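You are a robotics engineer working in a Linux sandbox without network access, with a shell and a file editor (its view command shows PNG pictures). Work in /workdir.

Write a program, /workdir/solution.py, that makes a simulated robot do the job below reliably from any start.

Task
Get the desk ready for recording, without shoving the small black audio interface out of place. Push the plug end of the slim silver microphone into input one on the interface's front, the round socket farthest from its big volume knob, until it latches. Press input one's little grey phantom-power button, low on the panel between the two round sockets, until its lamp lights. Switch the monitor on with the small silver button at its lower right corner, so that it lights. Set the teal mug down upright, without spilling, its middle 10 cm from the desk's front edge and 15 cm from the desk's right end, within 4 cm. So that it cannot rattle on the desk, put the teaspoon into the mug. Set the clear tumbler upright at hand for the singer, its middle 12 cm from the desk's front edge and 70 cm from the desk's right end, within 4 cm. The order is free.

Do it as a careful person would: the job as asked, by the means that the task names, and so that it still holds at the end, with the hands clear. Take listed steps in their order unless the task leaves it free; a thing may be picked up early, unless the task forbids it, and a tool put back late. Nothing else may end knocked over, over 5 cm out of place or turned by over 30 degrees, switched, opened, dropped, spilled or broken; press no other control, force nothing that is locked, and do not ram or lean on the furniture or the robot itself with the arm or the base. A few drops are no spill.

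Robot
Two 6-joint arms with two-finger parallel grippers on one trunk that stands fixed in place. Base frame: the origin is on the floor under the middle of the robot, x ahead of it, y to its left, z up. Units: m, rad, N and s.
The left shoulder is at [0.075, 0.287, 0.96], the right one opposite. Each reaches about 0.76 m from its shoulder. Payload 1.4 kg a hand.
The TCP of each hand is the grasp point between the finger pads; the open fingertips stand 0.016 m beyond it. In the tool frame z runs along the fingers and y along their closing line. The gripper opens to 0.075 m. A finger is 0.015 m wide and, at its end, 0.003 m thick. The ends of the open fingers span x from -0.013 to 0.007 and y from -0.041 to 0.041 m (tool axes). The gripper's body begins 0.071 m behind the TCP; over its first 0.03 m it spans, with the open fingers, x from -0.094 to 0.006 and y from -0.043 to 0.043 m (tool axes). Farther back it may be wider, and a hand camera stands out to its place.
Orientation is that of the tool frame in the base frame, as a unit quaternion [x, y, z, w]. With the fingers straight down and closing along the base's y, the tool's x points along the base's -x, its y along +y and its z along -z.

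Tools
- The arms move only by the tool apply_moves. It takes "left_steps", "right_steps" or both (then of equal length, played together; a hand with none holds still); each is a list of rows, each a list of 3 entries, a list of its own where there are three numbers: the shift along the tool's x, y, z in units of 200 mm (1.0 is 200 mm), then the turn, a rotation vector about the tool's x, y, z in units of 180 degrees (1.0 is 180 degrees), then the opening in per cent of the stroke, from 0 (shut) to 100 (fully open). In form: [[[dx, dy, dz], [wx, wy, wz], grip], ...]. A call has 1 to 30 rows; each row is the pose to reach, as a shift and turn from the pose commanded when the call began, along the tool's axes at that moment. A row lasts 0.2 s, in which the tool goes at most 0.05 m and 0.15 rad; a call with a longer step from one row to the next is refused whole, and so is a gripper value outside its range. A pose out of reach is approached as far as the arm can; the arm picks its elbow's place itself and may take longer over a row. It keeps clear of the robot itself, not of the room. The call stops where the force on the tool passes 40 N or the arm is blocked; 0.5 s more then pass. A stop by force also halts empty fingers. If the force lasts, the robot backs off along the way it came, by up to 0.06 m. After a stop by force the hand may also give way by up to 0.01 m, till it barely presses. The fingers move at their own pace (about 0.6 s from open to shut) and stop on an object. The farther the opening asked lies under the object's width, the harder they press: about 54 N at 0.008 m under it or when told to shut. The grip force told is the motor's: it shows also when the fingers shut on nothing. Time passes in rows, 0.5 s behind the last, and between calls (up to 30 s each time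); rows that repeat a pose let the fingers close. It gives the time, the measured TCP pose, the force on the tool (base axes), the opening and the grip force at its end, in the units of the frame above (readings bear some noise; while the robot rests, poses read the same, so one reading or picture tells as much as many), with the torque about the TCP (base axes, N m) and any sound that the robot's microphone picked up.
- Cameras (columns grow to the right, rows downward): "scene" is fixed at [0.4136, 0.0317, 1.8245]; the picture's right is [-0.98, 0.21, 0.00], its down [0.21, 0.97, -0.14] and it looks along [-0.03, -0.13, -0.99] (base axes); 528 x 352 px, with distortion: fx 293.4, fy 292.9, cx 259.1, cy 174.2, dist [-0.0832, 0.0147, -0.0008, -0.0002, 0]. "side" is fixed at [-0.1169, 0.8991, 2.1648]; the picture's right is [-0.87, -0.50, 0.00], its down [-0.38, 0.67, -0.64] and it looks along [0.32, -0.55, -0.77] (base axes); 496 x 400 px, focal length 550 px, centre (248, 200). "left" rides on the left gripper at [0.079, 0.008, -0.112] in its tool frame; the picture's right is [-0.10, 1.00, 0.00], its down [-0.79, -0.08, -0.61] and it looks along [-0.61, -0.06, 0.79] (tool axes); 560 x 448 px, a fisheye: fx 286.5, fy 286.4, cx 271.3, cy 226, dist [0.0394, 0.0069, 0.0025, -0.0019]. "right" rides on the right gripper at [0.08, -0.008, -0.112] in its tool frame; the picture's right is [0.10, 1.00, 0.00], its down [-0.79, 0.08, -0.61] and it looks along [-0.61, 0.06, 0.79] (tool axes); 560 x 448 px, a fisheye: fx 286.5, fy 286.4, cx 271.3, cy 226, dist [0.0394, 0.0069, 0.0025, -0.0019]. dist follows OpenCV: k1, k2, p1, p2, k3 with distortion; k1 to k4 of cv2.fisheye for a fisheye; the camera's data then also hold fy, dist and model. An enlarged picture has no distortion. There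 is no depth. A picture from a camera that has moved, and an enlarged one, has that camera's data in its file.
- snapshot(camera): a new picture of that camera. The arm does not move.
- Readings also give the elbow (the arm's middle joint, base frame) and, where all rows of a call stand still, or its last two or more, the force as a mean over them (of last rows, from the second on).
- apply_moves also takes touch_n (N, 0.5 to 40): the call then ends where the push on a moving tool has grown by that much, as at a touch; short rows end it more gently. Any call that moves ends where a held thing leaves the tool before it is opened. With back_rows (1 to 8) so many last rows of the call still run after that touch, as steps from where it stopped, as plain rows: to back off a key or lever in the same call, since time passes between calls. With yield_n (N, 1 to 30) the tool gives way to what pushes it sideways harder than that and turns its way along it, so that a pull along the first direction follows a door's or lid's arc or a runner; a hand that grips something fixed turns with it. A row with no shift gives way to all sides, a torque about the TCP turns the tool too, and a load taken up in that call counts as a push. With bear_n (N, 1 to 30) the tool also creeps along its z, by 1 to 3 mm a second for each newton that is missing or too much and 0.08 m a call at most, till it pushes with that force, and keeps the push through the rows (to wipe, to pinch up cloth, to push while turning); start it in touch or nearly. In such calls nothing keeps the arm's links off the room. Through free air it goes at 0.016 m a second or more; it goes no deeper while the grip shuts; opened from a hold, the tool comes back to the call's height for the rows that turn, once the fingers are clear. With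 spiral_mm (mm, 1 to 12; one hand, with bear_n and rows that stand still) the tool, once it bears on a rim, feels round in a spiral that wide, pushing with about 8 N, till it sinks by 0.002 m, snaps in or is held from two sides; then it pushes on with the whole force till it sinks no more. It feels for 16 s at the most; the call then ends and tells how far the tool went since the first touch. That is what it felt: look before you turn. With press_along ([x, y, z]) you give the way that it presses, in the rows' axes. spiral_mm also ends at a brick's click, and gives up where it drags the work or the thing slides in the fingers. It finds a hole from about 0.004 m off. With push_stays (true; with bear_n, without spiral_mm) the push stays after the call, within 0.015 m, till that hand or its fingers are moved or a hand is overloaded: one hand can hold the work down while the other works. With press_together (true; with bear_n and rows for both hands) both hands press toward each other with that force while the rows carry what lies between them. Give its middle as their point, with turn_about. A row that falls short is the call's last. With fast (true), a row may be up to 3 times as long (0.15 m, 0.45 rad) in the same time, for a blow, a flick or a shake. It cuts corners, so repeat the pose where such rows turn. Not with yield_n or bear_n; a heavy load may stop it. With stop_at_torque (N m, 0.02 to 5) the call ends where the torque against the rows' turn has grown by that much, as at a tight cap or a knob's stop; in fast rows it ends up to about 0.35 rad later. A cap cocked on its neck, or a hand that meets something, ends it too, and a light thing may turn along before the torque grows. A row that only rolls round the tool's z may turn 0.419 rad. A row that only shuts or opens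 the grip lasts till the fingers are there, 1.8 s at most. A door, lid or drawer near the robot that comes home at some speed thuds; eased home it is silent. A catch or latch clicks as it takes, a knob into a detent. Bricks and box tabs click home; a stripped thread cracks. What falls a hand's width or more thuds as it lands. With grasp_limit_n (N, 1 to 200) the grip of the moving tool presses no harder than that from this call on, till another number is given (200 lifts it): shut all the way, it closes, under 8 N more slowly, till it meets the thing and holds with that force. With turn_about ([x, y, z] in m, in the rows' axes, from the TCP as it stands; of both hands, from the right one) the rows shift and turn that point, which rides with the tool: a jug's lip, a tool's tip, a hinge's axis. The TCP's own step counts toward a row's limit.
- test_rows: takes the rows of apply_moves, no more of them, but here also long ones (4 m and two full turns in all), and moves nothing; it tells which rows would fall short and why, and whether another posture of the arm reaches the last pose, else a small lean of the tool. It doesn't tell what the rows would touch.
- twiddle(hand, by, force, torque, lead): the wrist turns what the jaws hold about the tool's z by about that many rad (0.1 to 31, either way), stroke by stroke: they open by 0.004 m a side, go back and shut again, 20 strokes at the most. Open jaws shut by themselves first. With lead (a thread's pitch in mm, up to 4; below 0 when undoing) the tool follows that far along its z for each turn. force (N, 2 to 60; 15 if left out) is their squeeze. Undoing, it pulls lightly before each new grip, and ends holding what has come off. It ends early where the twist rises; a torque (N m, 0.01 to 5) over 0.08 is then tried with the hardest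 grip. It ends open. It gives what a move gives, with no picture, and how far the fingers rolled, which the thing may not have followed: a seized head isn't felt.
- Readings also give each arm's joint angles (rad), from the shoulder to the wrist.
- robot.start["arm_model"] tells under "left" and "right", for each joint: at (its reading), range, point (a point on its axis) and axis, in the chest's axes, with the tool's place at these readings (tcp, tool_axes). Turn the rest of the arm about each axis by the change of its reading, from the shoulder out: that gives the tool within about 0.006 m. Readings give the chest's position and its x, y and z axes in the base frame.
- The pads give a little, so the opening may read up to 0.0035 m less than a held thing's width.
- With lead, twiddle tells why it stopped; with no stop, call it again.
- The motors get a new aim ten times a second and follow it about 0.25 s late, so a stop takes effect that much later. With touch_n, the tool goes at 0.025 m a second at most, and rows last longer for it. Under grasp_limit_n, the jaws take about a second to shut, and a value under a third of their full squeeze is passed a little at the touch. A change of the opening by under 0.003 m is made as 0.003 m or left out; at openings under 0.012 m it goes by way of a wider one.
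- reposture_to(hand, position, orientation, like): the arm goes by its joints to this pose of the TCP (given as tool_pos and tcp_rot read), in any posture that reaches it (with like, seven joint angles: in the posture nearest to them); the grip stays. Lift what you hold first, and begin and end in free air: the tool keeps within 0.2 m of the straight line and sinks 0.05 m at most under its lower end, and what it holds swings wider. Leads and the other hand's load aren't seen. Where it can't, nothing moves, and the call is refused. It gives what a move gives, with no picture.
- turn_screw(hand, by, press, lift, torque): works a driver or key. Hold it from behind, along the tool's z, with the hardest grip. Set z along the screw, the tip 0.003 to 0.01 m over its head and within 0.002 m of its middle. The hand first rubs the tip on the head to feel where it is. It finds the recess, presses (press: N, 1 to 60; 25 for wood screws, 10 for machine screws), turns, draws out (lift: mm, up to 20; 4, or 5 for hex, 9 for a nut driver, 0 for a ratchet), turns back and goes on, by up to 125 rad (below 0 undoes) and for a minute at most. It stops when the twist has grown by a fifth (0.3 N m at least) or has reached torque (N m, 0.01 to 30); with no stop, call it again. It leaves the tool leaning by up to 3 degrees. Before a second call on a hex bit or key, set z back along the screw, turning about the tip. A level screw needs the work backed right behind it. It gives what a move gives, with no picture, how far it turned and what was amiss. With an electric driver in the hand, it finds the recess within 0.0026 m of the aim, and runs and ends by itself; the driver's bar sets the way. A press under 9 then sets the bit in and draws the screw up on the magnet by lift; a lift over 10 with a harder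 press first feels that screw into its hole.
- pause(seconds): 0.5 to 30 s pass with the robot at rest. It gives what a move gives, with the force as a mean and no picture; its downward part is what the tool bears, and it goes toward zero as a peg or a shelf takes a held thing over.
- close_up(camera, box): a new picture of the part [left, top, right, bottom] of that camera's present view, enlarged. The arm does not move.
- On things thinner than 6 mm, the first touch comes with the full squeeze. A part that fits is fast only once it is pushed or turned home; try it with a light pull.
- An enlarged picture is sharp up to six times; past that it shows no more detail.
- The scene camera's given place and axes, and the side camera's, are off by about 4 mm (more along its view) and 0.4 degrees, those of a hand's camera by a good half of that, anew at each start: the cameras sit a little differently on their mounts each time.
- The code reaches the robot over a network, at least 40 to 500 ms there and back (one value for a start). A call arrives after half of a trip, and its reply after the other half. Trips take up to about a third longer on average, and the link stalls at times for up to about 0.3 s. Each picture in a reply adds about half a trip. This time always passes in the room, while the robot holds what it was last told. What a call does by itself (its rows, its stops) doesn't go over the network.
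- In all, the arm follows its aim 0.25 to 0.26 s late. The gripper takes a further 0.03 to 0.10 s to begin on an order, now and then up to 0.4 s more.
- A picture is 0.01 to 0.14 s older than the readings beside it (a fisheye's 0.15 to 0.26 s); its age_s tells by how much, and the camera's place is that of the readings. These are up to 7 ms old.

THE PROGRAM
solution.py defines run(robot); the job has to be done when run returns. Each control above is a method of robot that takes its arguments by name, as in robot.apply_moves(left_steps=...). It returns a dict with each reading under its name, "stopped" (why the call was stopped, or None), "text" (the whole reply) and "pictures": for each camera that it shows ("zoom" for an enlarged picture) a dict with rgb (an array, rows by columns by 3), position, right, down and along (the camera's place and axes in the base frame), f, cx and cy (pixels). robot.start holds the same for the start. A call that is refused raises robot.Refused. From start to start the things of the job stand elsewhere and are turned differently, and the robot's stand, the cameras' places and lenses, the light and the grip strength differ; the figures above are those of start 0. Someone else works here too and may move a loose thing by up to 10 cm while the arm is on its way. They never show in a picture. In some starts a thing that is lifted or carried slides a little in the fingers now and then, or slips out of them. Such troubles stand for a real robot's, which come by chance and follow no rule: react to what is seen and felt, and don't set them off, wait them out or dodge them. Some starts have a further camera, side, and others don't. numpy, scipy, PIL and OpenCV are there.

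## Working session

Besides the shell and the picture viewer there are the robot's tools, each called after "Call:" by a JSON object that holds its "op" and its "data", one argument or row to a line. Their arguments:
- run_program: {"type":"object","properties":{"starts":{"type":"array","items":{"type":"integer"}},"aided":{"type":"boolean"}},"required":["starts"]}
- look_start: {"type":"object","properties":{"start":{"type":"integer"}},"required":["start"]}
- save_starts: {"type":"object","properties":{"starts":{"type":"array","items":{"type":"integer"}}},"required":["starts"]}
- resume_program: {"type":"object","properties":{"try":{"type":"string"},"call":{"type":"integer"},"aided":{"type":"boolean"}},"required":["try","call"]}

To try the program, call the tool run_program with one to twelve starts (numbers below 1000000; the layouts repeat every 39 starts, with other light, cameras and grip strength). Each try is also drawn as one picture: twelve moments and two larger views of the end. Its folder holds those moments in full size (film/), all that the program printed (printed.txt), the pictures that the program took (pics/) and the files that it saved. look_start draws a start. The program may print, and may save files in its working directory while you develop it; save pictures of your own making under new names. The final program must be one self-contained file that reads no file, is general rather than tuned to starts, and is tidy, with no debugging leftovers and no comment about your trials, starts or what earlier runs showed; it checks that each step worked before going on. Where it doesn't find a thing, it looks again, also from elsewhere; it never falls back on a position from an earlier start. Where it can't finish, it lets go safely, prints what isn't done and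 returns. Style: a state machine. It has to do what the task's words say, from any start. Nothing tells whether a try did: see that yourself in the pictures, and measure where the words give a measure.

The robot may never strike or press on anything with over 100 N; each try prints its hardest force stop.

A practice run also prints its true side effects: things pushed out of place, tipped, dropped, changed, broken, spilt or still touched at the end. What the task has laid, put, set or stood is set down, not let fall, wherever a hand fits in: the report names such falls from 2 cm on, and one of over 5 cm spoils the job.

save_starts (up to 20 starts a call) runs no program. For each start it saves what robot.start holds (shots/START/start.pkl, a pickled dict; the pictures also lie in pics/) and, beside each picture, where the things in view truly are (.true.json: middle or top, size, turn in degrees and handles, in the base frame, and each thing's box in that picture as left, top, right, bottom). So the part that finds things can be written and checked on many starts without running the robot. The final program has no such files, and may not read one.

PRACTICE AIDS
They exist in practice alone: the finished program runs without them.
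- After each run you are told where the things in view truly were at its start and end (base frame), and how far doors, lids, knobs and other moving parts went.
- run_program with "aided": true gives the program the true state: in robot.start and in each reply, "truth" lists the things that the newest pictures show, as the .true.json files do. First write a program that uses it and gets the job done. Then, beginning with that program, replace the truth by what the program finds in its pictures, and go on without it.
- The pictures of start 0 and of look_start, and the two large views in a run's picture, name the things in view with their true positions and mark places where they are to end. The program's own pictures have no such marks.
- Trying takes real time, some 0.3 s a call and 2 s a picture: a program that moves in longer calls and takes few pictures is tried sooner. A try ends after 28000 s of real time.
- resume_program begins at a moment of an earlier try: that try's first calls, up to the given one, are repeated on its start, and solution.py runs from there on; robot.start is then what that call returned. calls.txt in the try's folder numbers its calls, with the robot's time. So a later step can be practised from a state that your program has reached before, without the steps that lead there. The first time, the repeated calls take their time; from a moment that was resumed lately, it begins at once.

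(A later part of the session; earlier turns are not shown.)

Call:
{"op": "run_program", "data": {
  "starts": [135,175,139,128,72,73,74,75,76,77,78,87]
}}

```text
start 135: the program ran to its end; ended at 426 s after 261 calls; force stops 0; side effects: none; picture: runs/050_start135/film.png
truly, at the start (base frame, m): audio interface middle [0.605, -0.007, 0.761], turned -84.0 degrees; mug middle [0.433, -0.293, 0.775], turned -92.0 degrees; desk front top [0.435, 0.3, 0.728], turned -90.0 degrees; teaspoon middle [0.377, -0.151, 0.735], turned 154.0 degrees; tumbler middle [0.524, 0.33, 0.774], turned -156.0 degrees; condenser microphone middle [0.382, 0.25, 0.738], turned -90.0 degrees; input one gain knob middle [0.53, 0.053, 0.78], turned to 0.0 degrees (shut 0.0, open 270.0); monitor mix knob middle [0.537, -0.009, 0.78], turned to 135.0 degrees (shut 0.0, open 270.0); main volume knob middle [0.542, -0.079, 0.776], turned to 45.0 degrees (shut 0.0, open 270.0); headphone plug middle [0.552, -0.108, 0.755], turned -84.0 degrees; memory card middle [0.596, 0.232, 0.729], turned -78.0 degrees
truly, at the end (base frame, m): audio interface middle [0.6, -0.004, 0.763], turned -85.0 degrees; mug middle [0.395, -0.225, 0.775], turned -97.0 degrees; desk front top [0.435, 0.3, 0.728], turned -90.0 degrees; teaspoon middle [0.41, -0.208, 0.794], turned 176.0 degrees; tumbler middle [0.426, 0.329, 0.774], turned -160.0 degrees
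truly, parts that move: input one gain knob turns from 0 (shut) to 270 (open) degrees: 0 at the start, 0 to 0 on the way, 0 at the end; monitor mix knob turns from 0 (shut) to 270 (open) degrees: 135 at the start, 135 to 135 on the way, 135 at the end; main volume knob turns from 0 (shut) to 270 (open) degrees: 45 at the start, 45 to 45 on the way, 45 at the end; right speaker power switch turns from -11 (shut) to 11 (open) degrees: -11 at the start, -11 to -11 on the way, -11 at the end; metronome weight slides from 0 (shut) to 70 (open) mm: 35 at the start, 35 to 35 on the way, 35 at the end; metronome pendulum turns from 0 (shut) to 32 (open) degrees: 0 at the start, 0 to 0 on the way, 0 at the end; input one phantom power button slides from 0 (shut) to 2 (open) mm: -0 at the start, -0 to 1.5 on the way, -0 at the end; headphone volume knob turns from 0 (shut) to 270 (open) degrees: 0 at the start, 0 to 0 on the way, 0 at the end
The desk is ready for recording.

start 175: the program ran to its end; ended at 488 s after 291 calls; force stops 0; side effects: none; picture: runs/050_start175/film.png
truly, at the start (base frame, m): audio interface middle [0.655, -0.057, 0.761], turned -84.0 degrees; mug middle [0.477, -0.313, 0.775], turned 1.0 degrees; desk front top [0.485, 0.25, 0.728], turned -90.0 degrees; teaspoon middle [0.471, -0.093, 0.735], turned -113.0 degrees; tumbler middle [0.594, 0.249, 0.774], turned -151.0 degrees; condenser microphone middle [0.432, 0.2, 0.738], turned -90.0 degrees; headphone volume knob middle [0.597, -0.158, 0.783], turned to 0.0 degrees (shut 0.0, open 270.0); main volume knob middle [0.592, -0.129, 0.776], turned to 45.0 degrees (shut 0.0, open 270.0); monitor mix knob middle [0.587, -0.059, 0.78], turned to 135.0 degrees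 (shut 0.0, open 270.0); input two gain knob middle [0.584, -0.04, 0.781], turned to 0.0 degrees (shut 0.0, open 270.0); headphone plug middle [0.602, -0.158, 0.755], turned -84.0 degrees; input one gain knob middle [0.58, 0.003, 0.78], turned to 0.0 degrees (shut 0.0, open 270.0)
truly, at the end (base frame, m): audio interface middle [0.645, -0.052, 0.752], turned -89.0 degrees; mug middle [0.457, -0.266, 0.775], turned -2.0 degrees; desk front top [0.485, 0.25, 0.728], turned -90.0 degrees; teaspoon middle [0.452, -0.267, 0.794], turned 175.0 degrees; tumbler middle [0.467, 0.283, 0.774], turned -150.0 degrees
truly, parts that move: headphone volume knob turns from 0 (shut) to 270 (open) degrees: 0 at the start, 0 to 0 on the way, 0 at the end; main volume knob turns from 0 (shut) to 270 (open) degrees: 45 at the start, 45 to 45 on the way, 45 at the end; monitor mix knob turns from 0 (shut) to 270 (open) degrees: 135 at the start, 135 to 135 on the way, 135 at the end; input two gain knob turns from 0 (shut) to 270 (open) degrees: 0 at the start, 0 to 0 on the way, 0 at the end; input one gain knob turns from 0 (shut) to 270 (open) degrees: 0 at the start, 0 to 0 on the way, 0 at the end; right speaker power switch turns from -11 (shut) to 11 (open) degrees: -11 at the start, -11 to -11 on the way, -11 at the end; enter key slides from 0 (shut) to 2 (open) mm: -0 at the start, -0 to -0 on the way, -0 at the end; keypad equals key slides from 0 (shut) to 2 (open) mm: -0 at the start, -0 to -0 on the way, -0 at the end
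set_tumbler: the tumbler is not in sight
The desk is ready for recording.

start 139: the program ran to its end; ended at 421 s after 242 calls; force stops 0; side effects: none; picture: runs/050_start139/film.png
truly, at the start (base frame, m): audio interface middle [0.605, -0.007, 0.761], turned -84.0 degrees; mug middle [0.499, -0.276, 0.775], turned 90.0 degrees; desk front top [0.435, 0.3, 0.728], turned -90.0 degrees; teaspoon middle [0.372, -0.058, 0.735], turned -91.0 degrees; tumbler middle [0.47, 0.391, 0.774], turned 17.0 degrees; condenser microphone middle [0.382, 0.25, 0.738], turned -90.0 degrees; input one gain knob middle [0.53, 0.053, 0.78], turned to 0.0 degrees (shut 0.0, open 270.0); monitor mix knob middle [0.537, -0.009, 0.78], turned to 135.0 degrees (shut 0.0, open 270.0); input two gain knob middle [0.534, 0.01, 0.781], turned to 0.0 degrees (shut 0.0, open 270.0); main volume knob middle [0.542, -0.079, 0.776], turned to 45.0 degrees (shut 0.0, open 270.0); headphone plug middle [0.552, -0.108, 0.755], turned -84.0 degrees; memory card middle [0.596, 0.232, 0.729], turned -78.0 degrees
truly, at the end (base frame, m): audio interface middle [0.588, -0.005, 0.752], turned -91.0 degrees; mug middle [0.398, -0.206, 0.775], turned 96.0 degrees; desk front top [0.435, 0.3, 0.728], turned -90.0 degrees; teaspoon middle [0.414, -0.224, 0.795], turned 175.0 degrees; tumbler middle [0.422, 0.335, 0.774], turned 19.0 degrees
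truly, parts that move: input one gain knob turns from 0 (shut) to 270 (open) degrees: 0 at the start, 0 to 0 on the way, 0 at the end; monitor mix knob turns from 0 (shut) to 270 (open) degrees: 135 at the start, 135 to 135 on the way, 135 at the end; input two gain knob turns from 0 (shut) to 270 (open) degrees: 0 at the start, 0 to 0 on the way, 0 at the end; main volume knob turns from 0 (shut) to 270 (open) degrees: 45 at the start, 45 to 45 on the way, 45 at the end; monitor power button slides from 0 (shut) to 2 (open) mm: -0 at the start, -0 to 1.5 on the way, -0 at the end; right speaker power switch turns from -11 (shut) to 11 (open) degrees: -11 at the start, -11 to -11 on the way, -11 at the end; metronome weight slides from 0 (shut) to 70 (open) mm: 35 at the start, 35 to 35 on the way, 35 at the end; metronome pendulum turns from 0 (shut) to 32 (open) degrees: 0 at the start, 0 to 0 on the way, 0 at the end
The desk is ready for recording.

start 128: the program ran to its end; ended at 497 s after 316 calls; force stops 0; side effects: phones plug was pushed out of place; picture: runs/050_start128/film.png
truly, at the start (base frame, m): audio interface middle [0.655, -0.057, 0.761], turned -84.0 degrees; mug middle [0.424, -0.318, 0.775], turned 165.0 degrees; desk front top [0.485, 0.25, 0.728], turned -90.0 degrees; teaspoon middle [0.413, -0.222, 0.735], turned 11.0 degrees; tumbler middle [0.526, 0.374, 0.774], turned 73.0 degrees; condenser microphone middle [0.432, 0.2, 0.738], turned -90.0 degrees; monitor mix knob middle [0.587, -0.059, 0.78], turned to 135.0 degrees (shut 0.0, open 270.0); main volume knob middle [0.592, -0.129, 0.776], turned to 45.0 degrees (shut 0.0, open 270.0); headphone plug middle [0.602, -0.158, 0.755], turned -84.0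 degrees
truly, at the end (base frame, m): audio interface middle [0.648, -0.05, 0.752], turned -88.0 degrees; mug middle [0.448, -0.269, 0.775], turned 165.0 degrees; desk front top [0.485, 0.25, 0.728], turned -90.0 degrees; teaspoon middle [0.483, -0.27, 0.798], turned -167.0 degrees; tumbler middle [0.475, 0.28, 0.774], turned 74.0 degrees
truly, parts that move: monitor mix knob turns from 0 (shut) to 270 (open) degrees: 135 at the start, 135 to 135 on the way, 135 at the end; main volume knob turns from 0 (shut) to 270 (open) degrees: 45 at the start, 45 to 45 on the way, 45 at the end; monitor power button slides from 0 (shut) to 2 (open) mm: -0 at the start, -0 to 1.5 on the way, -0 at the end; right speaker power switch turns from -11 (shut) to 11 (open) degrees: -11 at the start, -11 to -11 on the way, -11 at the end; metronome weight slides from 0 (shut) to 70 (open) mm: 35 at the start, 35 to 35 on the way, 35 at the end; metronome pendulum turns from 0 (shut) to 32 (open) degrees: 0 at the start, 0 to 0 on the way, 0 at the end; input one phantom power button slides from 0 (shut) to 2 (open) mm: -0 at the start, -0 to 1.5 on the way, -0 at the end; headphone volume knob turns from 0 (shut) to 270 (open) degrees: 0 at the start, 0 to 0 on the way, 0 at the end
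put_spoon_in_mug: the teaspoon is not in the hand
put_spoon_in_mug: the teaspoon is not in sight
The desk is ready for recording.

start 72: the program ran to its end; ended at 973 s after 556 calls; force stops 0; side effects: none; picture: runs/050_start72/film.png
truly, at the start (base frame, m): audio interface middle [0.555, -0.007, 0.761], turned -84.0 degrees; mug middle [0.428, -0.191, 0.775], turned -117.0 degrees; desk front top [0.385, 0.3, 0.728], turned -90.0 degrees; teaspoon middle [0.414, 0.007, 0.735], turned 82.0 degrees; tumbler middle [0.441, 0.456, 0.774], turned -131.0 degrees; condenser microphone middle [0.332, 0.25, 0.738], turned -90.0 degrees; monitor mix knob middle [0.487, -0.009, 0.78], turned to 135.0 degrees (shut 0.0, open 270.0); main volume knob middle [0.492, -0.079, 0.776], turned to 45.0 degrees (shut 0.0, open 270.0); headphone volume knob middle [0.497, -0.108, 0.783], turned to 0.0 degrees (shut 0.0, open 270.0); input two gain knob middle [0.484, 0.01, 0.781], turned to 0.0 degrees (shut 0.0, open 270.0); input one gain knob middle [0.48, 0.053, 0.78], turned to 0.0 degrees (shut 0.0, open 270.0); headphone plug middle [0.502, -0.108, 0.755], turned -84.0 degrees; memory card middle [0.546, 0.232, 0.729], turned -78.0 degrees; enter key middle [0.584, 0.29, 0.736], slid to -0.0 (shut 0.0, open 0.002); keypad point key middle [0.584, 0.308, 0.736], slid to -0.0 (shut 0.0, open 0.002); keypad zero key middle [0.583, 0.334, 0.736], slid to -0.0 (shut 0.0, open 0.002)
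truly, at the end (base frame, m): audio interface middle [0.551, -0.007, 0.763], turned -85.0 degrees; mug middle [0.35, -0.225, 0.775], turned -115.0 degrees; desk front top [0.385, 0.3, 0.728], turned -90.0 degrees; teaspoon middle [0.377, -0.205, 0.797], turned -160.0 degrees; tumbler middle [0.364, 0.335, 0.774], turned -131.0 degrees
truly, parts that move: monitor mix knob turns from 0 (shut) to 270 (open) degrees: 135 at the start, 135 to 135 on the way, 135 at the end; main volume knob turns from 0 (shut) to 270 (open) degrees: 45 at the start, 45 to 45 on the way, 45 at the end; headphone volume knob turns from 0 (shut) to 270 (open) degrees: 0 at the start, 0 to 0 on the way, 0 at the end; input two gain knob turns from 0 (shut) to 270 (open) degrees: 0 at the start, 0 to 0 on the way, 0 at the end; input one gain knob turns from 0 (shut) to 270 (open) degrees: 0 at the start, 0 to 0 on the way, 0 at the end; enter key slides from 0 (shut) to 2 (open) mm: -0 at the start, -0 to -0 on the way, -0 at the end; keypad point key slides from 0 (shut) to 2 (open) mm: -0 at the start, -0 to -0 on the way, -0 at the end; keypad zero key slides from 0 (shut) to 2 (open) mm: -0 at the start, -0 to -0 on the way, -0 at the end
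Not done: the monitor is not switched on.

start 73: the program ran to its end; ended at 702 s after 384 calls; force stops 0; side effects: none; picture: runs/050_start73/film.png
truly, at the start (base frame, m): audio interface middle [0.609, -0.111, 0.761], turned -79.0 degrees; mug middle [0.504, -0.374, 0.775], turned 147.0 degrees; desk front top [0.435, 0.2, 0.728], turned -90.0 degrees; teaspoon middle [0.38, -0.225, 0.735], turned -31.0 degrees; tumbler middle [0.528, 0.205, 0.774], turned 95.0 degrees; condenser microphone middle [0.382, 0.15, 0.738], turned -90.0 degrees; input two gain knob middle [0.537, -0.101, 0.78], turned to 0.0 degrees (shut 0.0, open 270.0); monitor mix knob middle [0.541, -0.119, 0.779], turned to 135.0 degrees (shut 0.0, open 270.0); input one gain knob middle [0.528, -0.058, 0.779], turned to 0.0 degrees (shut 0.0, open 270.0); main volume knob middle [0.552, -0.189, 0.776], turned to 45.0 degrees (shut 0.0, open 270.0); headphone volume knob middle [0.56, -0.217, 0.783], turned to 0.0 degrees (shut 0.0, open 270.0); headphone plug middle [0.565, -0.217, 0.755], turned -79.0 degrees; memory card middle [0.596, 0.132, 0.729], turned -78.0 degrees
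truly, at the end (base frame, m): audio interface middle [0.605, -0.11, 0.763], turned -80.0 degrees; mug middle [0.397, -0.308, 0.775], turned 145.0 degrees; desk front top [0.435, 0.2, 0.728], turned -90.0 degrees; teaspoon middle [0.42, -0.324, 0.793], turned 176.0 degrees; tumbler middle [0.415, 0.227, 0.774], turned 94.0 degrees
truly, parts that move: input two gain knob turns from 0 (shut) to 270 (open) degrees: 0 at the start, 0 to 0 on the way, 0 at the end; monitor mix knob turns from 0 (shut) to 270 (open) degrees: 135 at the start, 135 to 135 on the way, 135 at the end; input one gain knob turns from 0 (shut) to 270 (open) degrees: 0 at the start, 0 to 0 on the way, 0 at the end; main volume knob turns from 0 (shut) to 270 (open) degrees: 45 at the start, 45 to 45 on the way, 45 at the end; headphone volume knob turns from 0 (shut) to 270 (open) degrees: 0 at the start, 0 to 0 on the way, 0 at the end; monitor power button slides from 0 (shut) to 2 (open) mm: -0 at the start, -0 to 1.5 on the way, -0 at the end; right speaker power switch turns from -11 (shut) to 11 (open) degrees: -11 at the start, -11 to -11 on the way, -11 at the end; metronome weight slides from 0 (shut) to 70 (open) mm: 35 at the start, 35 to 35 on the way, 35 at the end
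put_spoon_in_mug: the teaspoon is not in sight
switch_phantom_on: the interface's panel is not in sight
switch_phantom_on: the interface's panel is not in sight
switch_phantom_on: the interface's panel is not in sight
switch_phantom_on: the interface's panel is not in sight
switch_phantom_on: the interface's panel is not in sight
switch_phantom_on: the interface's panel is not in sight
switch_phantom_on: the interface's panel is not in sight
switch_phantom_on: the interface's panel is not in sight
Not done: phantom power is not switched on.

start 74: the program ran to its end; ended at 521 s after 299 calls; force stops 0; side effects: none; picture: runs/050_start74/film.png
truly, at the start (base frame, m): audio interface middle [0.505, -0.057, 0.761], turned -84.0 degrees; mug middle [0.412, -0.357, 0.775], turned 86.0 degrees; desk front top [0.335, 0.25, 0.728], turned -90.0 degrees; teaspoon middle [0.251, -0.083, 0.735], turned -109.0 degrees; tumbler middle [0.405, 0.398, 0.774], turned 57.0 degrees; condenser microphone middle [0.282, 0.2, 0.738], turned -90.0 degrees; input one gain knob middle [0.43, 0.003, 0.78], turned to 0.0 degrees (shut 0.0, open 270.0); input two gain knob middle [0.434, -0.04, 0.781], turned to 0.0 degrees (shut 0.0, open 270.0); monitor mix knob middle [0.437, -0.058, 0.78], turned to 135.0 degrees (shut 0.0, open 270.0); memory card middle [0.496, 0.182, 0.729], turned -78.0 degrees; enter key middle [0.534, 0.241, 0.736], slid to -0.0 (shut 0.0, open 0.002); keypad point key middle [0.534, 0.258, 0.736], slid to -0.0 (shut 0.0, open 0.002); keypad equals key middle [0.553, 0.241, 0.738], slid to -0.0 (shut 0.0, open 0.002); keypad zero key middle [0.533, 0.285, 0.736], slid to -0.0 (shut 0.0, open 0.002); main volume knob middle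 [0.442, -0.129, 0.776], turned to 45.0 degrees (shut 0.0, open 270.0); keypad three key middle [0.553, 0.259, 0.738], slid to -0.0 (shut 0.0, open 0.002)
truly, at the end (base frame, m): audio interface middle [0.5, -0.054, 0.763], turned -85.0 degrees; mug middle [0.297, -0.253, 0.775], turned 88.0 degrees; desk front top [0.335, 0.25, 0.728], turned -90.0 degrees; teaspoon middle [0.31, -0.271, 0.795], turned 168.0 degrees; tumbler middle [0.325, 0.283, 0.774], turned 58.0 degrees; wireless mouse middle [0.34, 0.67, 0.752], turned -90.0 degrees; mouse pad middle [0.34, 0.67, 0.729], turned -90.0 degrees; right mouse button middle [0.369, 0.654, 0.762], slid to -0.0 (shut 0.0, open 0.001); scroll wheel middle [0.37, 0.67, 0.76], turned to 0.0 degrees (shut 0.0, open 360.0); left mouse button middle [0.369, 0.686, 0.762], slid to -0.0 (shut 0.0, open 0.001)
truly, parts that move: input one gain knob turns from 0 (shut) to 270 (open) degrees: 0 at the start, 0 to 0 on the way, 0 at the end; input two gain knob turns from 0 (shut) to 270 (open) degrees: 0 at the start, 0 to 0 on the way, 0 at the end; monitor mix knob turns from 0 (shut) to 270 (open) degrees: 135 at the start, 135 to 135 on the way, 135 at the end; enter key slides from 0 (shut) to 2 (open) mm: -0 at the start, -0 to -0 on the way, -0 at the end; keypad point key slides from 0 (shut) to 2 (open) mm: -0 at the start, -0 to -0 on the way, -0 at the end; keypad equals key slides from 0 (shut) to 2 (open) mm: -0 at the start, -0 to -0 on the way, -0 at the end; keypad zero key slides from 0 (shut) to 2 (open) mm: -0 at the start, -0 to -0 on the way, -0 at the end; main volume knob turns from 0 (shut) to 270 (open) degrees: 45 at the start, 45 to 45 on the way, 45 at the end
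set_tumbler: the tumbler is not in sight
The desk is ready for recording.

start 75: the program ran to its end; ended at 607 s after 319 calls; force stops 0; side effects: none; picture: runs/050_start75/film.png
truly, at the start (base frame, m): audio interface middle [0.559, -0.061, 0.761], turned -79.0 degrees; mug middle [0.463, -0.336, 0.775], turned 85.0 degrees; desk front top [0.385, 0.25, 0.728], turned -90.0 degrees; teaspoon middle [0.4, -0.167, 0.735], turned 102.0 degrees; tumbler middle [0.538, 0.131, 0.774], turned -130.0 degrees; condenser microphone middle [0.332, 0.2, 0.738], turned -90.0 degrees; monitor mix knob middle [0.491, -0.069, 0.779], turned to 135.0 degrees (shut 0.0, open 270.0); headphone volume knob middle [0.51, -0.167, 0.783], turned to 0.0 degrees (shut 0.0, open 270.0); main volume knob middle [0.503, -0.139, 0.776], turned to 45.0 degrees (shut 0.0, open 270.0); input two gain knob middle [0.487, -0.051, 0.78], turned to 0.0 degrees (shut 0.0, open 270.0); input one gain knob middle [0.478, -0.008, 0.779], turned to 0.0 degrees (shut 0.0, open 270.0); headphone plug middle [0.515, -0.167, 0.755], turned -79.0 degrees; memory card middle [0.546, 0.182, 0.729], turned -78.0 degrees; right speaker power switch middle [0.72, -0.133, 1.109], turned to -11.0 degrees (shut -11.0, open 11.0); enter key middle [0.584, 0.24, 0.736], slid to -0.0 (shut 0.0, open 0.002)
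truly, at the end (base frame, m): audio interface middle [0.554, -0.06, 0.763], turned -80.0 degrees; mug middle [0.348, -0.26, 0.775], turned 87.0 degrees; desk front top [0.385, 0.25, 0.728], turned -90.0 degrees; teaspoon middle [0.366, -0.28, 0.797], turned 166.0 degrees; tumbler middle [0.371, 0.27, 0.774], turned -139.0 degrees
truly, parts that move: monitor mix knob turns from 0 (shut) to 270 (open) degrees: 135 at the start, 135 to 135 on the way, 135 at the end; headphone volume knob turns from 0 (shut) to 270 (open) degrees: 0 at the start, 0 to 0 on the way, 0 at the end; main volume knob turns from 0 (shut) to 270 (open) degrees: 45 at the start, 45 to 45 on the way, 45 at the end; input two gain knob turns from 0 (shut) to 270 (open) degrees: 0 at the start, 0 to 0 on the way, 0 at the end; input one gain knob turns from 0 (shut) to 270 (open) degrees: 0 at the start, 0 to 0 on the way, 0 at the end; right speaker power switch turns from -11 (shut) to 11 (open) degrees: -11 at the start, -11 to -11 on the way, -11 at the end; enter key slides from 0 (shut) to 2 (open) mm: -0 at the start, -0 to -0 on the way, -0 at the end; metronome weight slides from 0 (shut) to 70 (open) mm: 35 at the start, 35 to 35 on the way, 35 at the end
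The desk is ready for recording.

start 76: the program ran to its end; ended at 507 s after 325 calls; force stops 0; side effects: none; picture: runs/050_start76/film.png
truly, at the start (base frame, m): audio interface middle [0.555, -0.007, 0.761], turned -84.0 degrees; mug middle [0.483, -0.299, 0.775], turned 27.0 degrees; desk front top [0.385, 0.3, 0.728], turned -90.0 degrees; teaspoon middle [0.357, -0.148, 0.735], turned -23.0 degrees; tumbler middle [0.496, 0.41, 0.774], turned -156.0 degrees; condenser microphone middle [0.332, 0.25, 0.738], turned -90.0 degrees; input one gain knob middle [0.48, 0.053, 0.78], turned to 0.0 degrees (shut 0.0, open 270.0); monitor mix knob middle [0.487, -0.009, 0.78], turned to 135.0 degrees (shut 0.0, open 270.0); headphone volume knob middle [0.497, -0.108, 0.783], turned to 0.0 degrees (shut 0.0, open 270.0); main volume knob middle [0.492, -0.079, 0.776], turned to 45.0 degrees (shut 0.0, open 270.0); input two gain knob middle [0.484, 0.01, 0.781], turned to 0.0 degrees (shut 0.0, open 270.0); headphone plug middle [0.502, -0.108, 0.755], turned -84.0 degrees; memory card middle [0.546, 0.232, 0.729], turned -78.0 degrees; enter key middle [0.584, 0.29, 0.736], slid to -0.0 (shut 0.0, open 0.002); keypad point key middle [0.584, 0.308, 0.736], slid to -0.0 (shut 0.0, open 0.002); keypad equals key middle [0.603, 0.291, 0.738], slid to -0.0 (shut 0.0, open 0.002)
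truly, at the end (base frame, m): audio interface middle [0.55, -0.003, 0.751], turned -87.0 degrees; mug middle [0.359, -0.217, 0.775], turned 28.0 degrees; desk front top [0.385, 0.3, 0.728], turned -90.0 degrees; teaspoon middle [0.36, -0.221, 0.796], turned -150.0 degrees; tumbler middle [0.496, 0.41, 0.774], turned -156.0 degrees
truly, parts that move: input one gain knob turns from 0 (shut) to 270 (open) degrees: 0 at the start, 0 to 0 on the way, 0 at the end; monitor mix knob turns from 0 (shut) to 270 (open) degrees: 135 at the start, 135 to 135 on the way, 135 at the end; headphone volume knob turns from 0 (shut) to 270 (open) degrees: 0 at the start, 0 to 0 on the way, 0 at the end; main volume knob turns from 0 (shut) to 270 (open) degrees: 45 at the start, 45 to 45 on the way, 45 at the end; input two gain knob turns from 0 (shut) to 270 (open) degrees: 0 at the start, 0 to 0 on the way, 0 at the end; enter key slides from 0 (shut) to 2 (open) mm: -0 at the start, -0 to -0 on the way, -0 at the end; keypad point key slides from 0 (shut) to 2 (open) mm: -0 at the start, -0 to -0 on the way, -0 at the end; keypad equals key slides from 0 (shut) to 2 (open) mm: -0 at the start, -0 to -0 on the way, -0 at the end
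check_spoon: the teaspoon is not seen in the mug
set_tumbler: the tumbler is not in sight
set_tumbler: the tumbler is not in sight
set_tumbler: the tumbler is not in sight
set_tumbler: the tumbler is not in sight
set_tumbler: the tumbler is not in sight
set_tumbler: the tumbler is not in sight
set_tumbler: the tumbler is not in sight
set_tumbler: the tumbler is not in sight
Not done: the tumbler is not in its place.

start 77: the program ran to its end; ended at 513 s after 292 calls; force stops 0; side effects: none; picture: runs/050_start77/film.png
truly, at the start (base frame, m): audio interface middle [0.605, -0.107, 0.761], turned -84.0 degrees; mug middle [0.537, -0.366, 0.775], turned -134.0 degrees; desk front top [0.435, 0.2, 0.728], turned -90.0 degrees; teaspoon middle [0.389, -0.328, 0.735], turned 71.0 degrees; tumbler middle [0.534, 0.347, 0.774], turned 164.0 degrees; condenser microphone middle [0.382, 0.15, 0.738], turned -90.0 degrees; monitor mix knob middle [0.537, -0.109, 0.78], turned to 135.0 degrees (shut 0.0, open 270.0); input two gain knob middle [0.534, -0.09, 0.781], turned to 0.0 degrees (shut 0.0, open 270.0); main volume knob middle [0.542, -0.179, 0.776], turned to 45.0 degrees (shut 0.0, open 270.0); headphone volume knob middle [0.547, -0.208, 0.783], turned to 0.0 degrees (shut 0.0, open 270.0); input one gain knob middle [0.53, -0.047, 0.78], turned to 0.0 degrees (shut 0.0, open 270.0); headphone plug middle [0.552, -0.208, 0.755], turned -84.0 degrees; memory card middle [0.596, 0.132, 0.729], turned -78.0 degrees
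truly, at the end (base frame, m): audio interface middle [0.601, -0.103, 0.751], turned -87.0 degrees; mug middle [0.386, -0.324, 0.775], turned -142.0 degrees; desk front top [0.435, 0.2, 0.728], turned -90.0 degrees; teaspoon middle [0.409, -0.316, 0.792], turned 169.0 degrees; tumbler middle [0.423, 0.238, 0.774], turned 164.0 degrees
truly, parts that move: monitor mix knob turns from 0 (shut) to 270 (open) degrees: 135 at the start, 135 to 135 on the way, 135 at the end; input two gain knob turns from 0 (shut) to 270 (open) degrees: 0 at the start, 0 to 0 on the way, 0 at the end; main volume knob turns from 0 (shut) to 270 (open) degrees: 45 at the start, 45 to 45 on the way, 45 at the end; headphone volume knob turns from 0 (shut) to 270 (open) degrees: 0 at the start, 0 to 0 on the way, 0 at the end; input one gain knob turns from 0 (shut) to 270 (open) degrees: 0 at the start, 0 to 0 on the way, 0 at the end; right speaker power switch turns from -11 (shut) to 11 (open) degrees: -11 at the start, -11 to -11 on the way, -11 at the end; metronome weight slides from 0 (shut) to 70 (open) mm: 35 at the start, 35 to 35 on the way, 35 at the end; metronome pendulum turns from 0 (shut) to 32 (open) degrees: 0 at the start, 0 to 0 on the way, 0 at the end
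The desk is ready for recording.

start 78: the program ran to its end; ended at 399 s after 252 calls; force stops 0; side effects: none; picture: runs/050_start78/film.png
truly, at the start (base frame, m): audio interface middle [0.555, -0.057, 0.761], turned -84.0 degrees; mug middle [0.394, -0.339, 0.775], turned 103.0 degrees; desk front top [0.385, 0.25, 0.728], turned -90.0 degrees; teaspoon middle [0.336, -0.147, 0.735], turned 14.0 degrees; tumbler middle [0.449, 0.307, 0.774], turned -91.0 degrees; condenser microphone middle [0.332, 0.2, 0.738], turned -90.0 degrees; input one gain knob middle [0.48, 0.003, 0.78], turned to 0.0 degrees (shut 0.0, open 270.0); input two gain knob middle [0.484, -0.04, 0.781], turned to 0.0 degrees (shut 0.0, open 270.0); monitor mix knob middle [0.487, -0.058, 0.78], turned to 135.0 degrees (shut 0.0, open 270.0); main volume knob middle [0.492, -0.129, 0.776], turned to 45.0 degrees (shut 0.0, open 270.0); headphone volume knob middle [0.497, -0.158, 0.783], turned to 0.0 degrees (shut 0.0, open 270.0); memory card middle [0.546, 0.182, 0.729], turned -78.0 degrees; headphone plug middle [0.502, -0.158, 0.755], turned -84.0 degrees
truly, at the end (base frame, m): audio interface middle [0.55, -0.054, 0.763], turned -85.0 degrees; mug middle [0.343, -0.252, 0.775], turned 110.0 degrees; desk front top [0.385, 0.25, 0.728], turned -90.0 degrees; teaspoon middle [0.359, -0.268, 0.793], turned 179.0 degrees; tumbler middle [0.367, 0.283, 0.774], turned -92.0 degrees
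truly, parts that move: input one gain knob turns from 0 (shut) to 270 (open) degrees: 0 at the start, 0 to 0 on the way, 0 at the end; input two gain knob turns from 0 (shut) to 270 (open) degrees: 0 at the start, 0 to 0 on the way, 0 at the end; monitor mix knob turns from 0 (shut) to 270 (open) degrees: 135 at the start, 135 to 135 on the way, 135 at the end; main volume knob turns from 0 (shut) to 270 (open) degrees: 45 at the start, 45 to 45 on the way, 45 at the end; headphone volume knob turns from 0 (shut) to 270 (open) degrees: 0 at the start, 0 to 0 on the way, 0 at the end; monitor power button slides from 0 (shut) to 2 (open) mm: -0 at the start, -0 to 1.5 on the way, -0 at the end; right speaker power switch turns from -11 (shut) to 11 (open) degrees: -11 at the start, -11 to -11 on the way, -11 at the end; keypad equals key slides from 0 (shut) to 2 (open) mm: -0 at the start, -0 to -0 on the way, -0 at the end
put_spoon_in_mug: the right arm stopped early: stopped in row 17 (right hand): the held thing left the tool; the commanded pose is now the measured one
The desk is ready for recording.

start 87: the program ran to its end; ended at 492 s after 310 calls; force stops 0; side effects: none; picture: runs/050_start87/film.png
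truly, at the start (base frame, m): audio interface middle [0.505, -0.057, 0.761], turned -84.0 degrees; mug middle [0.456, -0.236, 0.775], turned -31.0 degrees; desk front top [0.335, 0.25, 0.728], turned -90.0 degrees; teaspoon middle [0.271, -0.189, 0.735], turned -33.0 degrees; tumbler middle [0.386, 0.33, 0.774], turned -63.0 degrees; condenser microphone middle [0.282, 0.2, 0.738], turned -90.0 degrees; input one gain knob middle [0.43, 0.003, 0.78], turned to 0.0 degrees (shut 0.0, open 270.0); input two gain knob middle [0.434, -0.04, 0.781], turned to 0.0 degrees (shut 0.0, open 270.0); monitor mix knob middle [0.437, -0.058, 0.78], turned to 135.0 degrees (shut 0.0, open 270.0); memory card middle [0.496, 0.182, 0.729], turned -78.0 degrees; main volume knob middle [0.442, -0.129, 0.776], turned to 45.0 degrees (shut 0.0, open 270.0); headphone volume knob middle [0.447, -0.158, 0.783], turned to 0.0 degrees (shut 0.0, open 270.0); headphone plug middle [0.452, -0.158, 0.755], turned -84.0 degrees; enter key middle [0.534, 0.241, 0.736], slid to -0.0 (shut 0.0, open 0.002); keypad point key middle [0.534, 0.258, 0.736], slid to -0.0 (shut 0.0, open 0.002); keypad equals key middle [0.553, 0.241, 0.738], slid to -0.0 (shut 0.0, open 0.002)
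truly, at the end (base frame, m): audio interface middle [0.5, -0.053, 0.76], turned -86.0 degrees; mug middle [0.307, -0.269, 0.775], turned -47.0 degrees; desk front top [0.335, 0.25, 0.728], turned -90.0 degrees; teaspoon middle [0.303, -0.256, 0.792], turned -173.0 degrees; tumbler middle [0.324, 0.281, 0.774], turned -66.0 degrees; wireless mouse middle [0.34, 0.67, 0.752], turned -90.0 degrees; mouse pad middle [0.34, 0.67, 0.729], turned -90.0 degrees; right mouse button middle [0.369, 0.654, 0.762], slid to -0.0 (shut 0.0, open 0.001); scroll wheel middle [0.37, 0.67, 0.76], turned to 0.0 degrees (shut 0.0, open 360.0); left mouse button middle [0.369, 0.686, 0.762], slid to -0.0 (shut 0.0, open 0.001)
truly, parts that move: input one gain knob turns from 0 (shut) to 270 (open) degrees: 0 at the start, 0 to 0 on the way, 0 at the end; input two gain knob turns from 0 (shut) to 270 (open) degrees: 0 at the start, 0 to 0 on the way, 0 at the end; monitor mix knob turns from 0 (shut) to 270 (open) degrees: 135 at the start, 135 to 135 on the way, 135 at the end; main volume knob turns from 0 (shut) to 270 (open) degrees: 45 at the start, 45 to 45 on the way, 45 at the end; headphone volume knob turns from 0 (shut) to 270 (open) degrees: 0 at the start, 0 to 0 on the way, 0 at the end; enter key slides from 0 (shut) to 2 (open) mm: -0 at the start, -0 to -0 on the way, -0 at the end; keypad point key slides from 0 (shut) to 2 (open) mm: -0 at the start, -0 to -0 on the way, -0 at the end; keypad equals key slides from 0 (shut) to 2 (open) mm: -0 at the start, -0 to -0 on the way, -0 at the end
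The desk is ready for recording.
```

```bash
cd /workdir; for s in 135 175 139 128 72 73 74 75 76 77 78 87; do echo "--- $s"; grep -a -E " bear | touch | hold | push | slid |snap|blocked" runs/050_start$s/notes.txt | cut -c1-90 | sed 's/^#[0-9]* //' | head -12 | tr '\n' ';'; echo; done
```

```text
--- 135
t55 touch [-3.5 -1.8 4.4] [-4.2 -9.8 -6.6];t109 touch [ 4.9 3.1 -0. ] [-2.5 -4.4 1.3];t220 touch [ 6.8 1.7 10. ];t220 bear 3 68.6;t221 bear 9.4 68.8;t224 hold [-0.2 7.9 -0.7] None;t305 push 4;t305 slid 0.259;t308   ! snap  ['glide', 'aim_joints', 'lean', 'push'];t308 push 5;
--- 175
t56 touch [ 0.4 -0.9 1.6] [ 8.2 2.5 -1.6];t172 touch [ 4.3 0.6 11. ];t172 bear 3 59;t173 bear 8.7 59.4;t176 hold [-6.7 9.  0.5] None;t340 push 4;t340 slid 0.258;t343   ! snap  ['glide', 'aim_joints', 'lean', 'push'];t343 push 5;
--- 139
t57 touch [-0.6 0. 10.9] [ -1. -15.5 -7.2];t173 touch [ 5.5 1. 12.5];t173 bear 3 68.6;t175 bear 9.44 68.9;t178 hold [-3.3 8.  1.9] None;t283 push 4;t283 slid 0.34;t285   ! snap  ['glide', 'aim_joints', 'lean', 'push'];t285 push 5;
--- 128
t49 touch [-0.6 -1.2 3.7] [ 8.3 15.3 -4.5];t99 touch [-0.9 1.2 7.9] [ -2.1 13.8 -12.3];t171 touch [-2.  1.2 23.4] [ -2.3 -7.3 -28.5];t268 touch [ 5.6 -0.3 26. ];t268 bear 3 58.7;t270 bear 8.36 59.3;t273 hold [-9.8 11.4 14.1] None;t375 push 4;t375 slid 0.0171;t377   ! snap  ['glide', 'aim_joints', 'lean', 'push'];t377 push 5;
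--- 72
t58 touch [ 5.2 -3.  6.6] [10.6 5.3 -2.3];t121 touch [ 0. -0.7 7.7] [ 4.8 -2.9 -7.9];t174 touch [-0.5 1.5 2.3] [-0.5 -3. -0.7];t292 touch [ 8.  4.9 12.3];t292 bear 3 78.4;t294 bear 10.5 78.3;t297 hold [-1.9 12.5 3.9] None;t422   ! snap  ['glide', 'aim_joints', 'lean', 'push'];t422 push 4;
--- 73
t78 touch [-4.3 -3.1 5.2] [ 2.3 -3.3 -5.4];t132 touch [ 0.5 -2.3 8.7] [-2.8 -3.5 -8.3];t239 touch [ 7.2 0.8 12. ];t239 bear 3 73.5;t240 bear 11.3 73.6;t243 hold [-3.6 13.8 2.4] None;t383 touch [ 8.1 1.3 11.4];t383 bear 3 73.4;t385 bear 11.3 74;t388 hold [-4.4 15.7 1.7] None;t529 touch [ 6.9 1. 11.7];t529 bear 3 73.5;
--- 74
t58 touch [ 3.4 -1.8 0.4] [ 33.3 -14.4  3.9];t248 touch [8.9 3.5 2.8];t248 bear 3 78.4;t249 bear 13 78.2;t253 hold [-1.5 9.4 -6.5] None;t328 push 4;t328 slid 0.412;t331   ! snap  ['glide', 'aim_joints', 'lean', 'push'];t331 push 5;
--- 75
t63 touch [-0.4 2.4 10.1] [ 9.3 16.2 -9.5];t137 touch [-0.276 0.083 -0.578] [5.7 1.8 0.9];t200 touch [-3.3 -3.4 -0.5] [ 3.4 -5.8 -0.9];t326 touch [ 7.6 1.2 13. ];t326 bear 3 78.2;t327 bear 12.1 78.3;t331 hold [-5.2 10.8 4.3] None;t446   ! snap  ['glide', 'aim_joints', 'lean', 'push'];t446 push 4;
--- 76
t56 touch [-0.4 5.7 -1.6] [-3.7 -0.3 1.2];t178 touch [-5.6 -0.1 -1.4] [-7.2 0.5 -0.5];t237 touch [ 6.4 1.5 14.7];t237 bear 3 78.4;t238 bear 11 78.1;t241 hold [-0.7 8.8 5.5] None;t321 push 4;t321 slid 2.09;t323   ! snap  ['glide', 'aim_joints', 'lean', 'push'];t323 push 5;
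--- 77
t52 touch [1.7 5. 3.5] [-5.1 10.8 -3.9];t175 touch [6.3 0.2 7. ];t175 bear 3 73.1;t177 bear 11.6 73.9;t180 hold [-0.6 10. -3.1] None;t372 push 4;t376   ! snap  ['glide', 'aim_joints', 'lean', 'relax'];
--- 78
t49 touch [-2.2 -0.7 5.1] [-1.6 -7.7 -5.3];t97 touch [-0.62 -0.263 0.059] [ 1.2 -7.6 0.1];t203 touch [8.2 1.6 8.1];t203 bear 3 78;t205 bear 12.3 78.3;t208 hold [ 2.5 11.9 -1.4] None;t288   ! snap  ['glide', 'aim_joints', 'lean', 'push'];t288 push 4;
--- 87
t48 touch [4.4 6.8 4.4] [ 2.5 -1.2 -3.7];t103 touch [-1.4 1.2 3.4] [ -4.8 -10.  4.1];t266 touch [7.5 2. 5.2];t266 bear 3 78.3;t268 bear 13 77.9;t271 hold [ 4.  7.5 -2.9] None;t376   ! snap  ['glide', 'aim_joints', 'lean', 'push'];t376 push 4;
```

```bash
cd /workdir; for r in runs/037_* runs/041_* runs/046_*; do echo -n "$(basename $r) "; grep -a -E " touch | hold " $r/notes.txt | cut -c1-60 | sed 's/^#[0-9]* t[0-9]* //; s/None//' | head -2 | tr '\n' ';'; grep -a " plug " $r/notes.txt | head -1 | cut -c1-70; done; echo; ls runs/050_start139; cat runs/050_start139/printed.txt | head
```

```text
037_start45 touch [-0.3 -1.2 7.5] [ 3.2 5.8 -8. ];touch [-4.  2.3 8.8] [-12.3 -1.  -9.6];#163 t250 plug [-28.3 19.2 26. ] [7. 0. 0.] 0.845 None
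037_start46 touch [ 1.115 -0.763 0.822] [-7.4 -6.9 -1.8];touch [ 7.3 0.6 11.6];#138 t226 plug [-25.6 16.  35.3] [8. 0. 2.] 0.879 None
037_start47 touch [-0.594 1.127 -0.559] [5.8 0.8 2.5];touch [6.4 1.7 7.1];#137 t223 plug [-22.1 18.3 25.2] [3. 0. 4.] 0.923 None
037_start49 touch [0.357 1.162 0.163] [ 2.4 -4.4 2.9];touch [-3.4 3.7 11.2] [ 3.4 -6.1 -3.6];#227 t365 plug [-24.7 10.7 25.6] [7. 2. 3.] 0.849 None
037_start51 touch [-0.829 -1.08 -0.015] [-0.9 2.2 0.6];touch [ 8.3 0.5 10.9];#144 t221 plug [-14.3 23.3 41.9] [ 4. -2. 4.] 0.882 None
037_start52 touch [-0.5 -1.5 2.5] [ 2.6 -5.3 -3.4];touch [-0.289 0.191 -0.954] [-4.6 -1.4 0.1];#167 t312 plug [-18.9 22.3 29.9] [5. 0. 0.] 0.911 None
041_start53 touch [ 1.8 -1.2 8.9] [ 1.  3.2 -5.5];touch [-0.167 0.557 -1.252] [ 3.3 -0.2 2.2];#304 t678 plug [-13.3 24.2 40.4] [-2. -3. 4.] 0.87 None
041_start54 touch [-1.7 0.2 1.8] [-5.7 7.9 0.4];touch [ 5.1 2.7 18.6];#134 t200 plug [-28.2 18.6 29.4] [ 8. -0. 1.] 0.91 None
041_start55 touch [ 0.9 2.6 -0.7] [-4. -3. -1.1];touch [8.6 1.2 8.3];#160 t252 plug [-28.6 15.1 28.8] [-0. 1. 2.] 0.928 None
041_start56 touch [ 0.8 -3.2 1.4] [-11.4 18.  -0.2];touch [ 7.2 1. 12.5];#138 t223 plug [-19.1 19.7 19.7] [ 8. 1. -4.] 0.916 None
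041_start57 touch [3.7 2.1 4.5] [ 2.6 -6.2 -6.6];touch [-1.  4.4 -0.9] [ 0.2 -0.9 2.7];041_start58 touch [0.4 1.1 2.1] [-6.5 -8.9 -3. ];touch [6.1 0.7 7.7];041_start59 touch [ 2.2 -0.2 0.1] [-7.7 5.9 -7.4];touch [ 6.7 1.3 17.5];#164 t267 plug [-34.9 13.7 34. ] [6. 3. 4.] 0.874 None
041_start60 touch [ 1.9 -1.1 6.1] [ 3.7 -2.3 -2.4];touch [5.2 1. 8.6];#172 t286 plug [-11.9 17.6 31.1] [12. -0. -4.] 0.958 None
041_start61 touch [ 0.548 -0.766 1.269] [-2. -0.4 -1. ];touch [7.2 1.9 9.9];#275 t535 plug [-21.4 15.6 35.6] [8. 1. 1.] 0.898 None
041_start62 touch [ 0.3 -2.5 -0.6] [-5. -4.3 -0.8];touch [ 6.3 1.6 12.2];#144 t247 plug [-31.2 16.8 30.3] [ 6. 3. -3.] 0.892 None
041_start63 touch [ 1.4 -1.1 3.5] [-2.3 3.8 -5.6];touch [ 1. -1.5 -1.7] [-9.  6.8 -4.4];#181 t315 plug [-17.3 15.5 33.7] [7. 1. 0.] 0.946 None
041_start64 touch [ 0.1 -1.3 4.3] [ 3.7 4.2 -4.1];touch [0.1 1.1 4.6] [-1.1 -1.1 -5.6];#192 t304 plug [-20.8 22.1 30.7] [ 9. -1. 1.] 0.917 None
046_start100 touch [ 1.2 -1.4 3. ] [ 5.5 -8.9 -1.9];touch [7.2 1.8 9.8];046_start136 touch [-1.9 1.7 -1.4] [-4.3 -3.6 2. ];touch [5.5 0.7 8.4];046_start65 touch [-1.1 1.8 -0.4] [2. 3.2 1.1];touch [8.1 1.3 9.3];#141 t209 plug [-20.9 18.1 32.2] [ 7. 0. -0.] 0.976 None
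046_start66 touch [-0.3 -0.7 -1.6] [ 8.2 -6.5 1.5];touch [7. 1.5 6.5];#153 t251 plug [-33.2  7.8 38.2] [8. 2. 3.] 0.921 None
046_start67 touch [-1.145 -0.346 0.703] [5.8 2.5 2.2];touch [4.8 2.4 5.8];#142 t253 plug [-13.3 20.8 27.9] [ 3. -0. 4.] 0.905 None
046_start68 touch [ 1.6 1.6 -2.5] [-3.9 -1.5 1.4];touch [8.3 2.4 9.1];#140 t210 plug [-22.  16.9 30.8] [5. 1. 1.] 0.928 None
046_start69 touch [-0.2 -1.  6.5] [-14.5 13.2 -6.5];touch [ 7.  2.2 18.9];#138 t223 plug [-33.3 18.3 24.5] [ 7. -0. 2.] 0.904 None
046_start70 touch [ 2.4 -1.7 -3.8] [-5.6 24.7 3.2];touch [ 5.1 1.1 16.9];#163 t238 plug [-15.  19.5 29. ] [ 7. -1. -1.] 0.953 None
046_start71 touch [ 0.9 -1. 13.8] [ 1.8 14.5 -9.1];touch [-3.4 4.3 8.9] [-2.2 -6.5 -2.2];#218 t349 plug [-32.1  8.4 23.4] [9. 2. 0.] 0.952 None
046_start89 touch [ 2.5 -1.  3.4] [10.4 10.4 -4.1];touch [-1.2 4.1 6.3] [-4.6 14.1 -8.6];#217 t379 plug [-28.4 26.  24.4] [ 6. -1. 2.] 0.864 None
046_start92 touch [-0.9 -0.1 6.6] [-2.4 -4.9 -3.8];touch [-0.6 -1.1 -2.1] [ 2. -3.3 3.7];#202 t354 plug [-14.5 23.8 40.3] [ 4. -2. 2.] 0.912 None
046_start96 touch [-3.7 -1.3 4.3] [-0.6 -7. -6.5];touch [-5.6 -0.9 0.1] [-1.7 -1.2 1.4];
calls.txt
film
film.png
log.pkl
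notes.txt
pics
printed.txt
solution.py
The desk is ready for recording.
```

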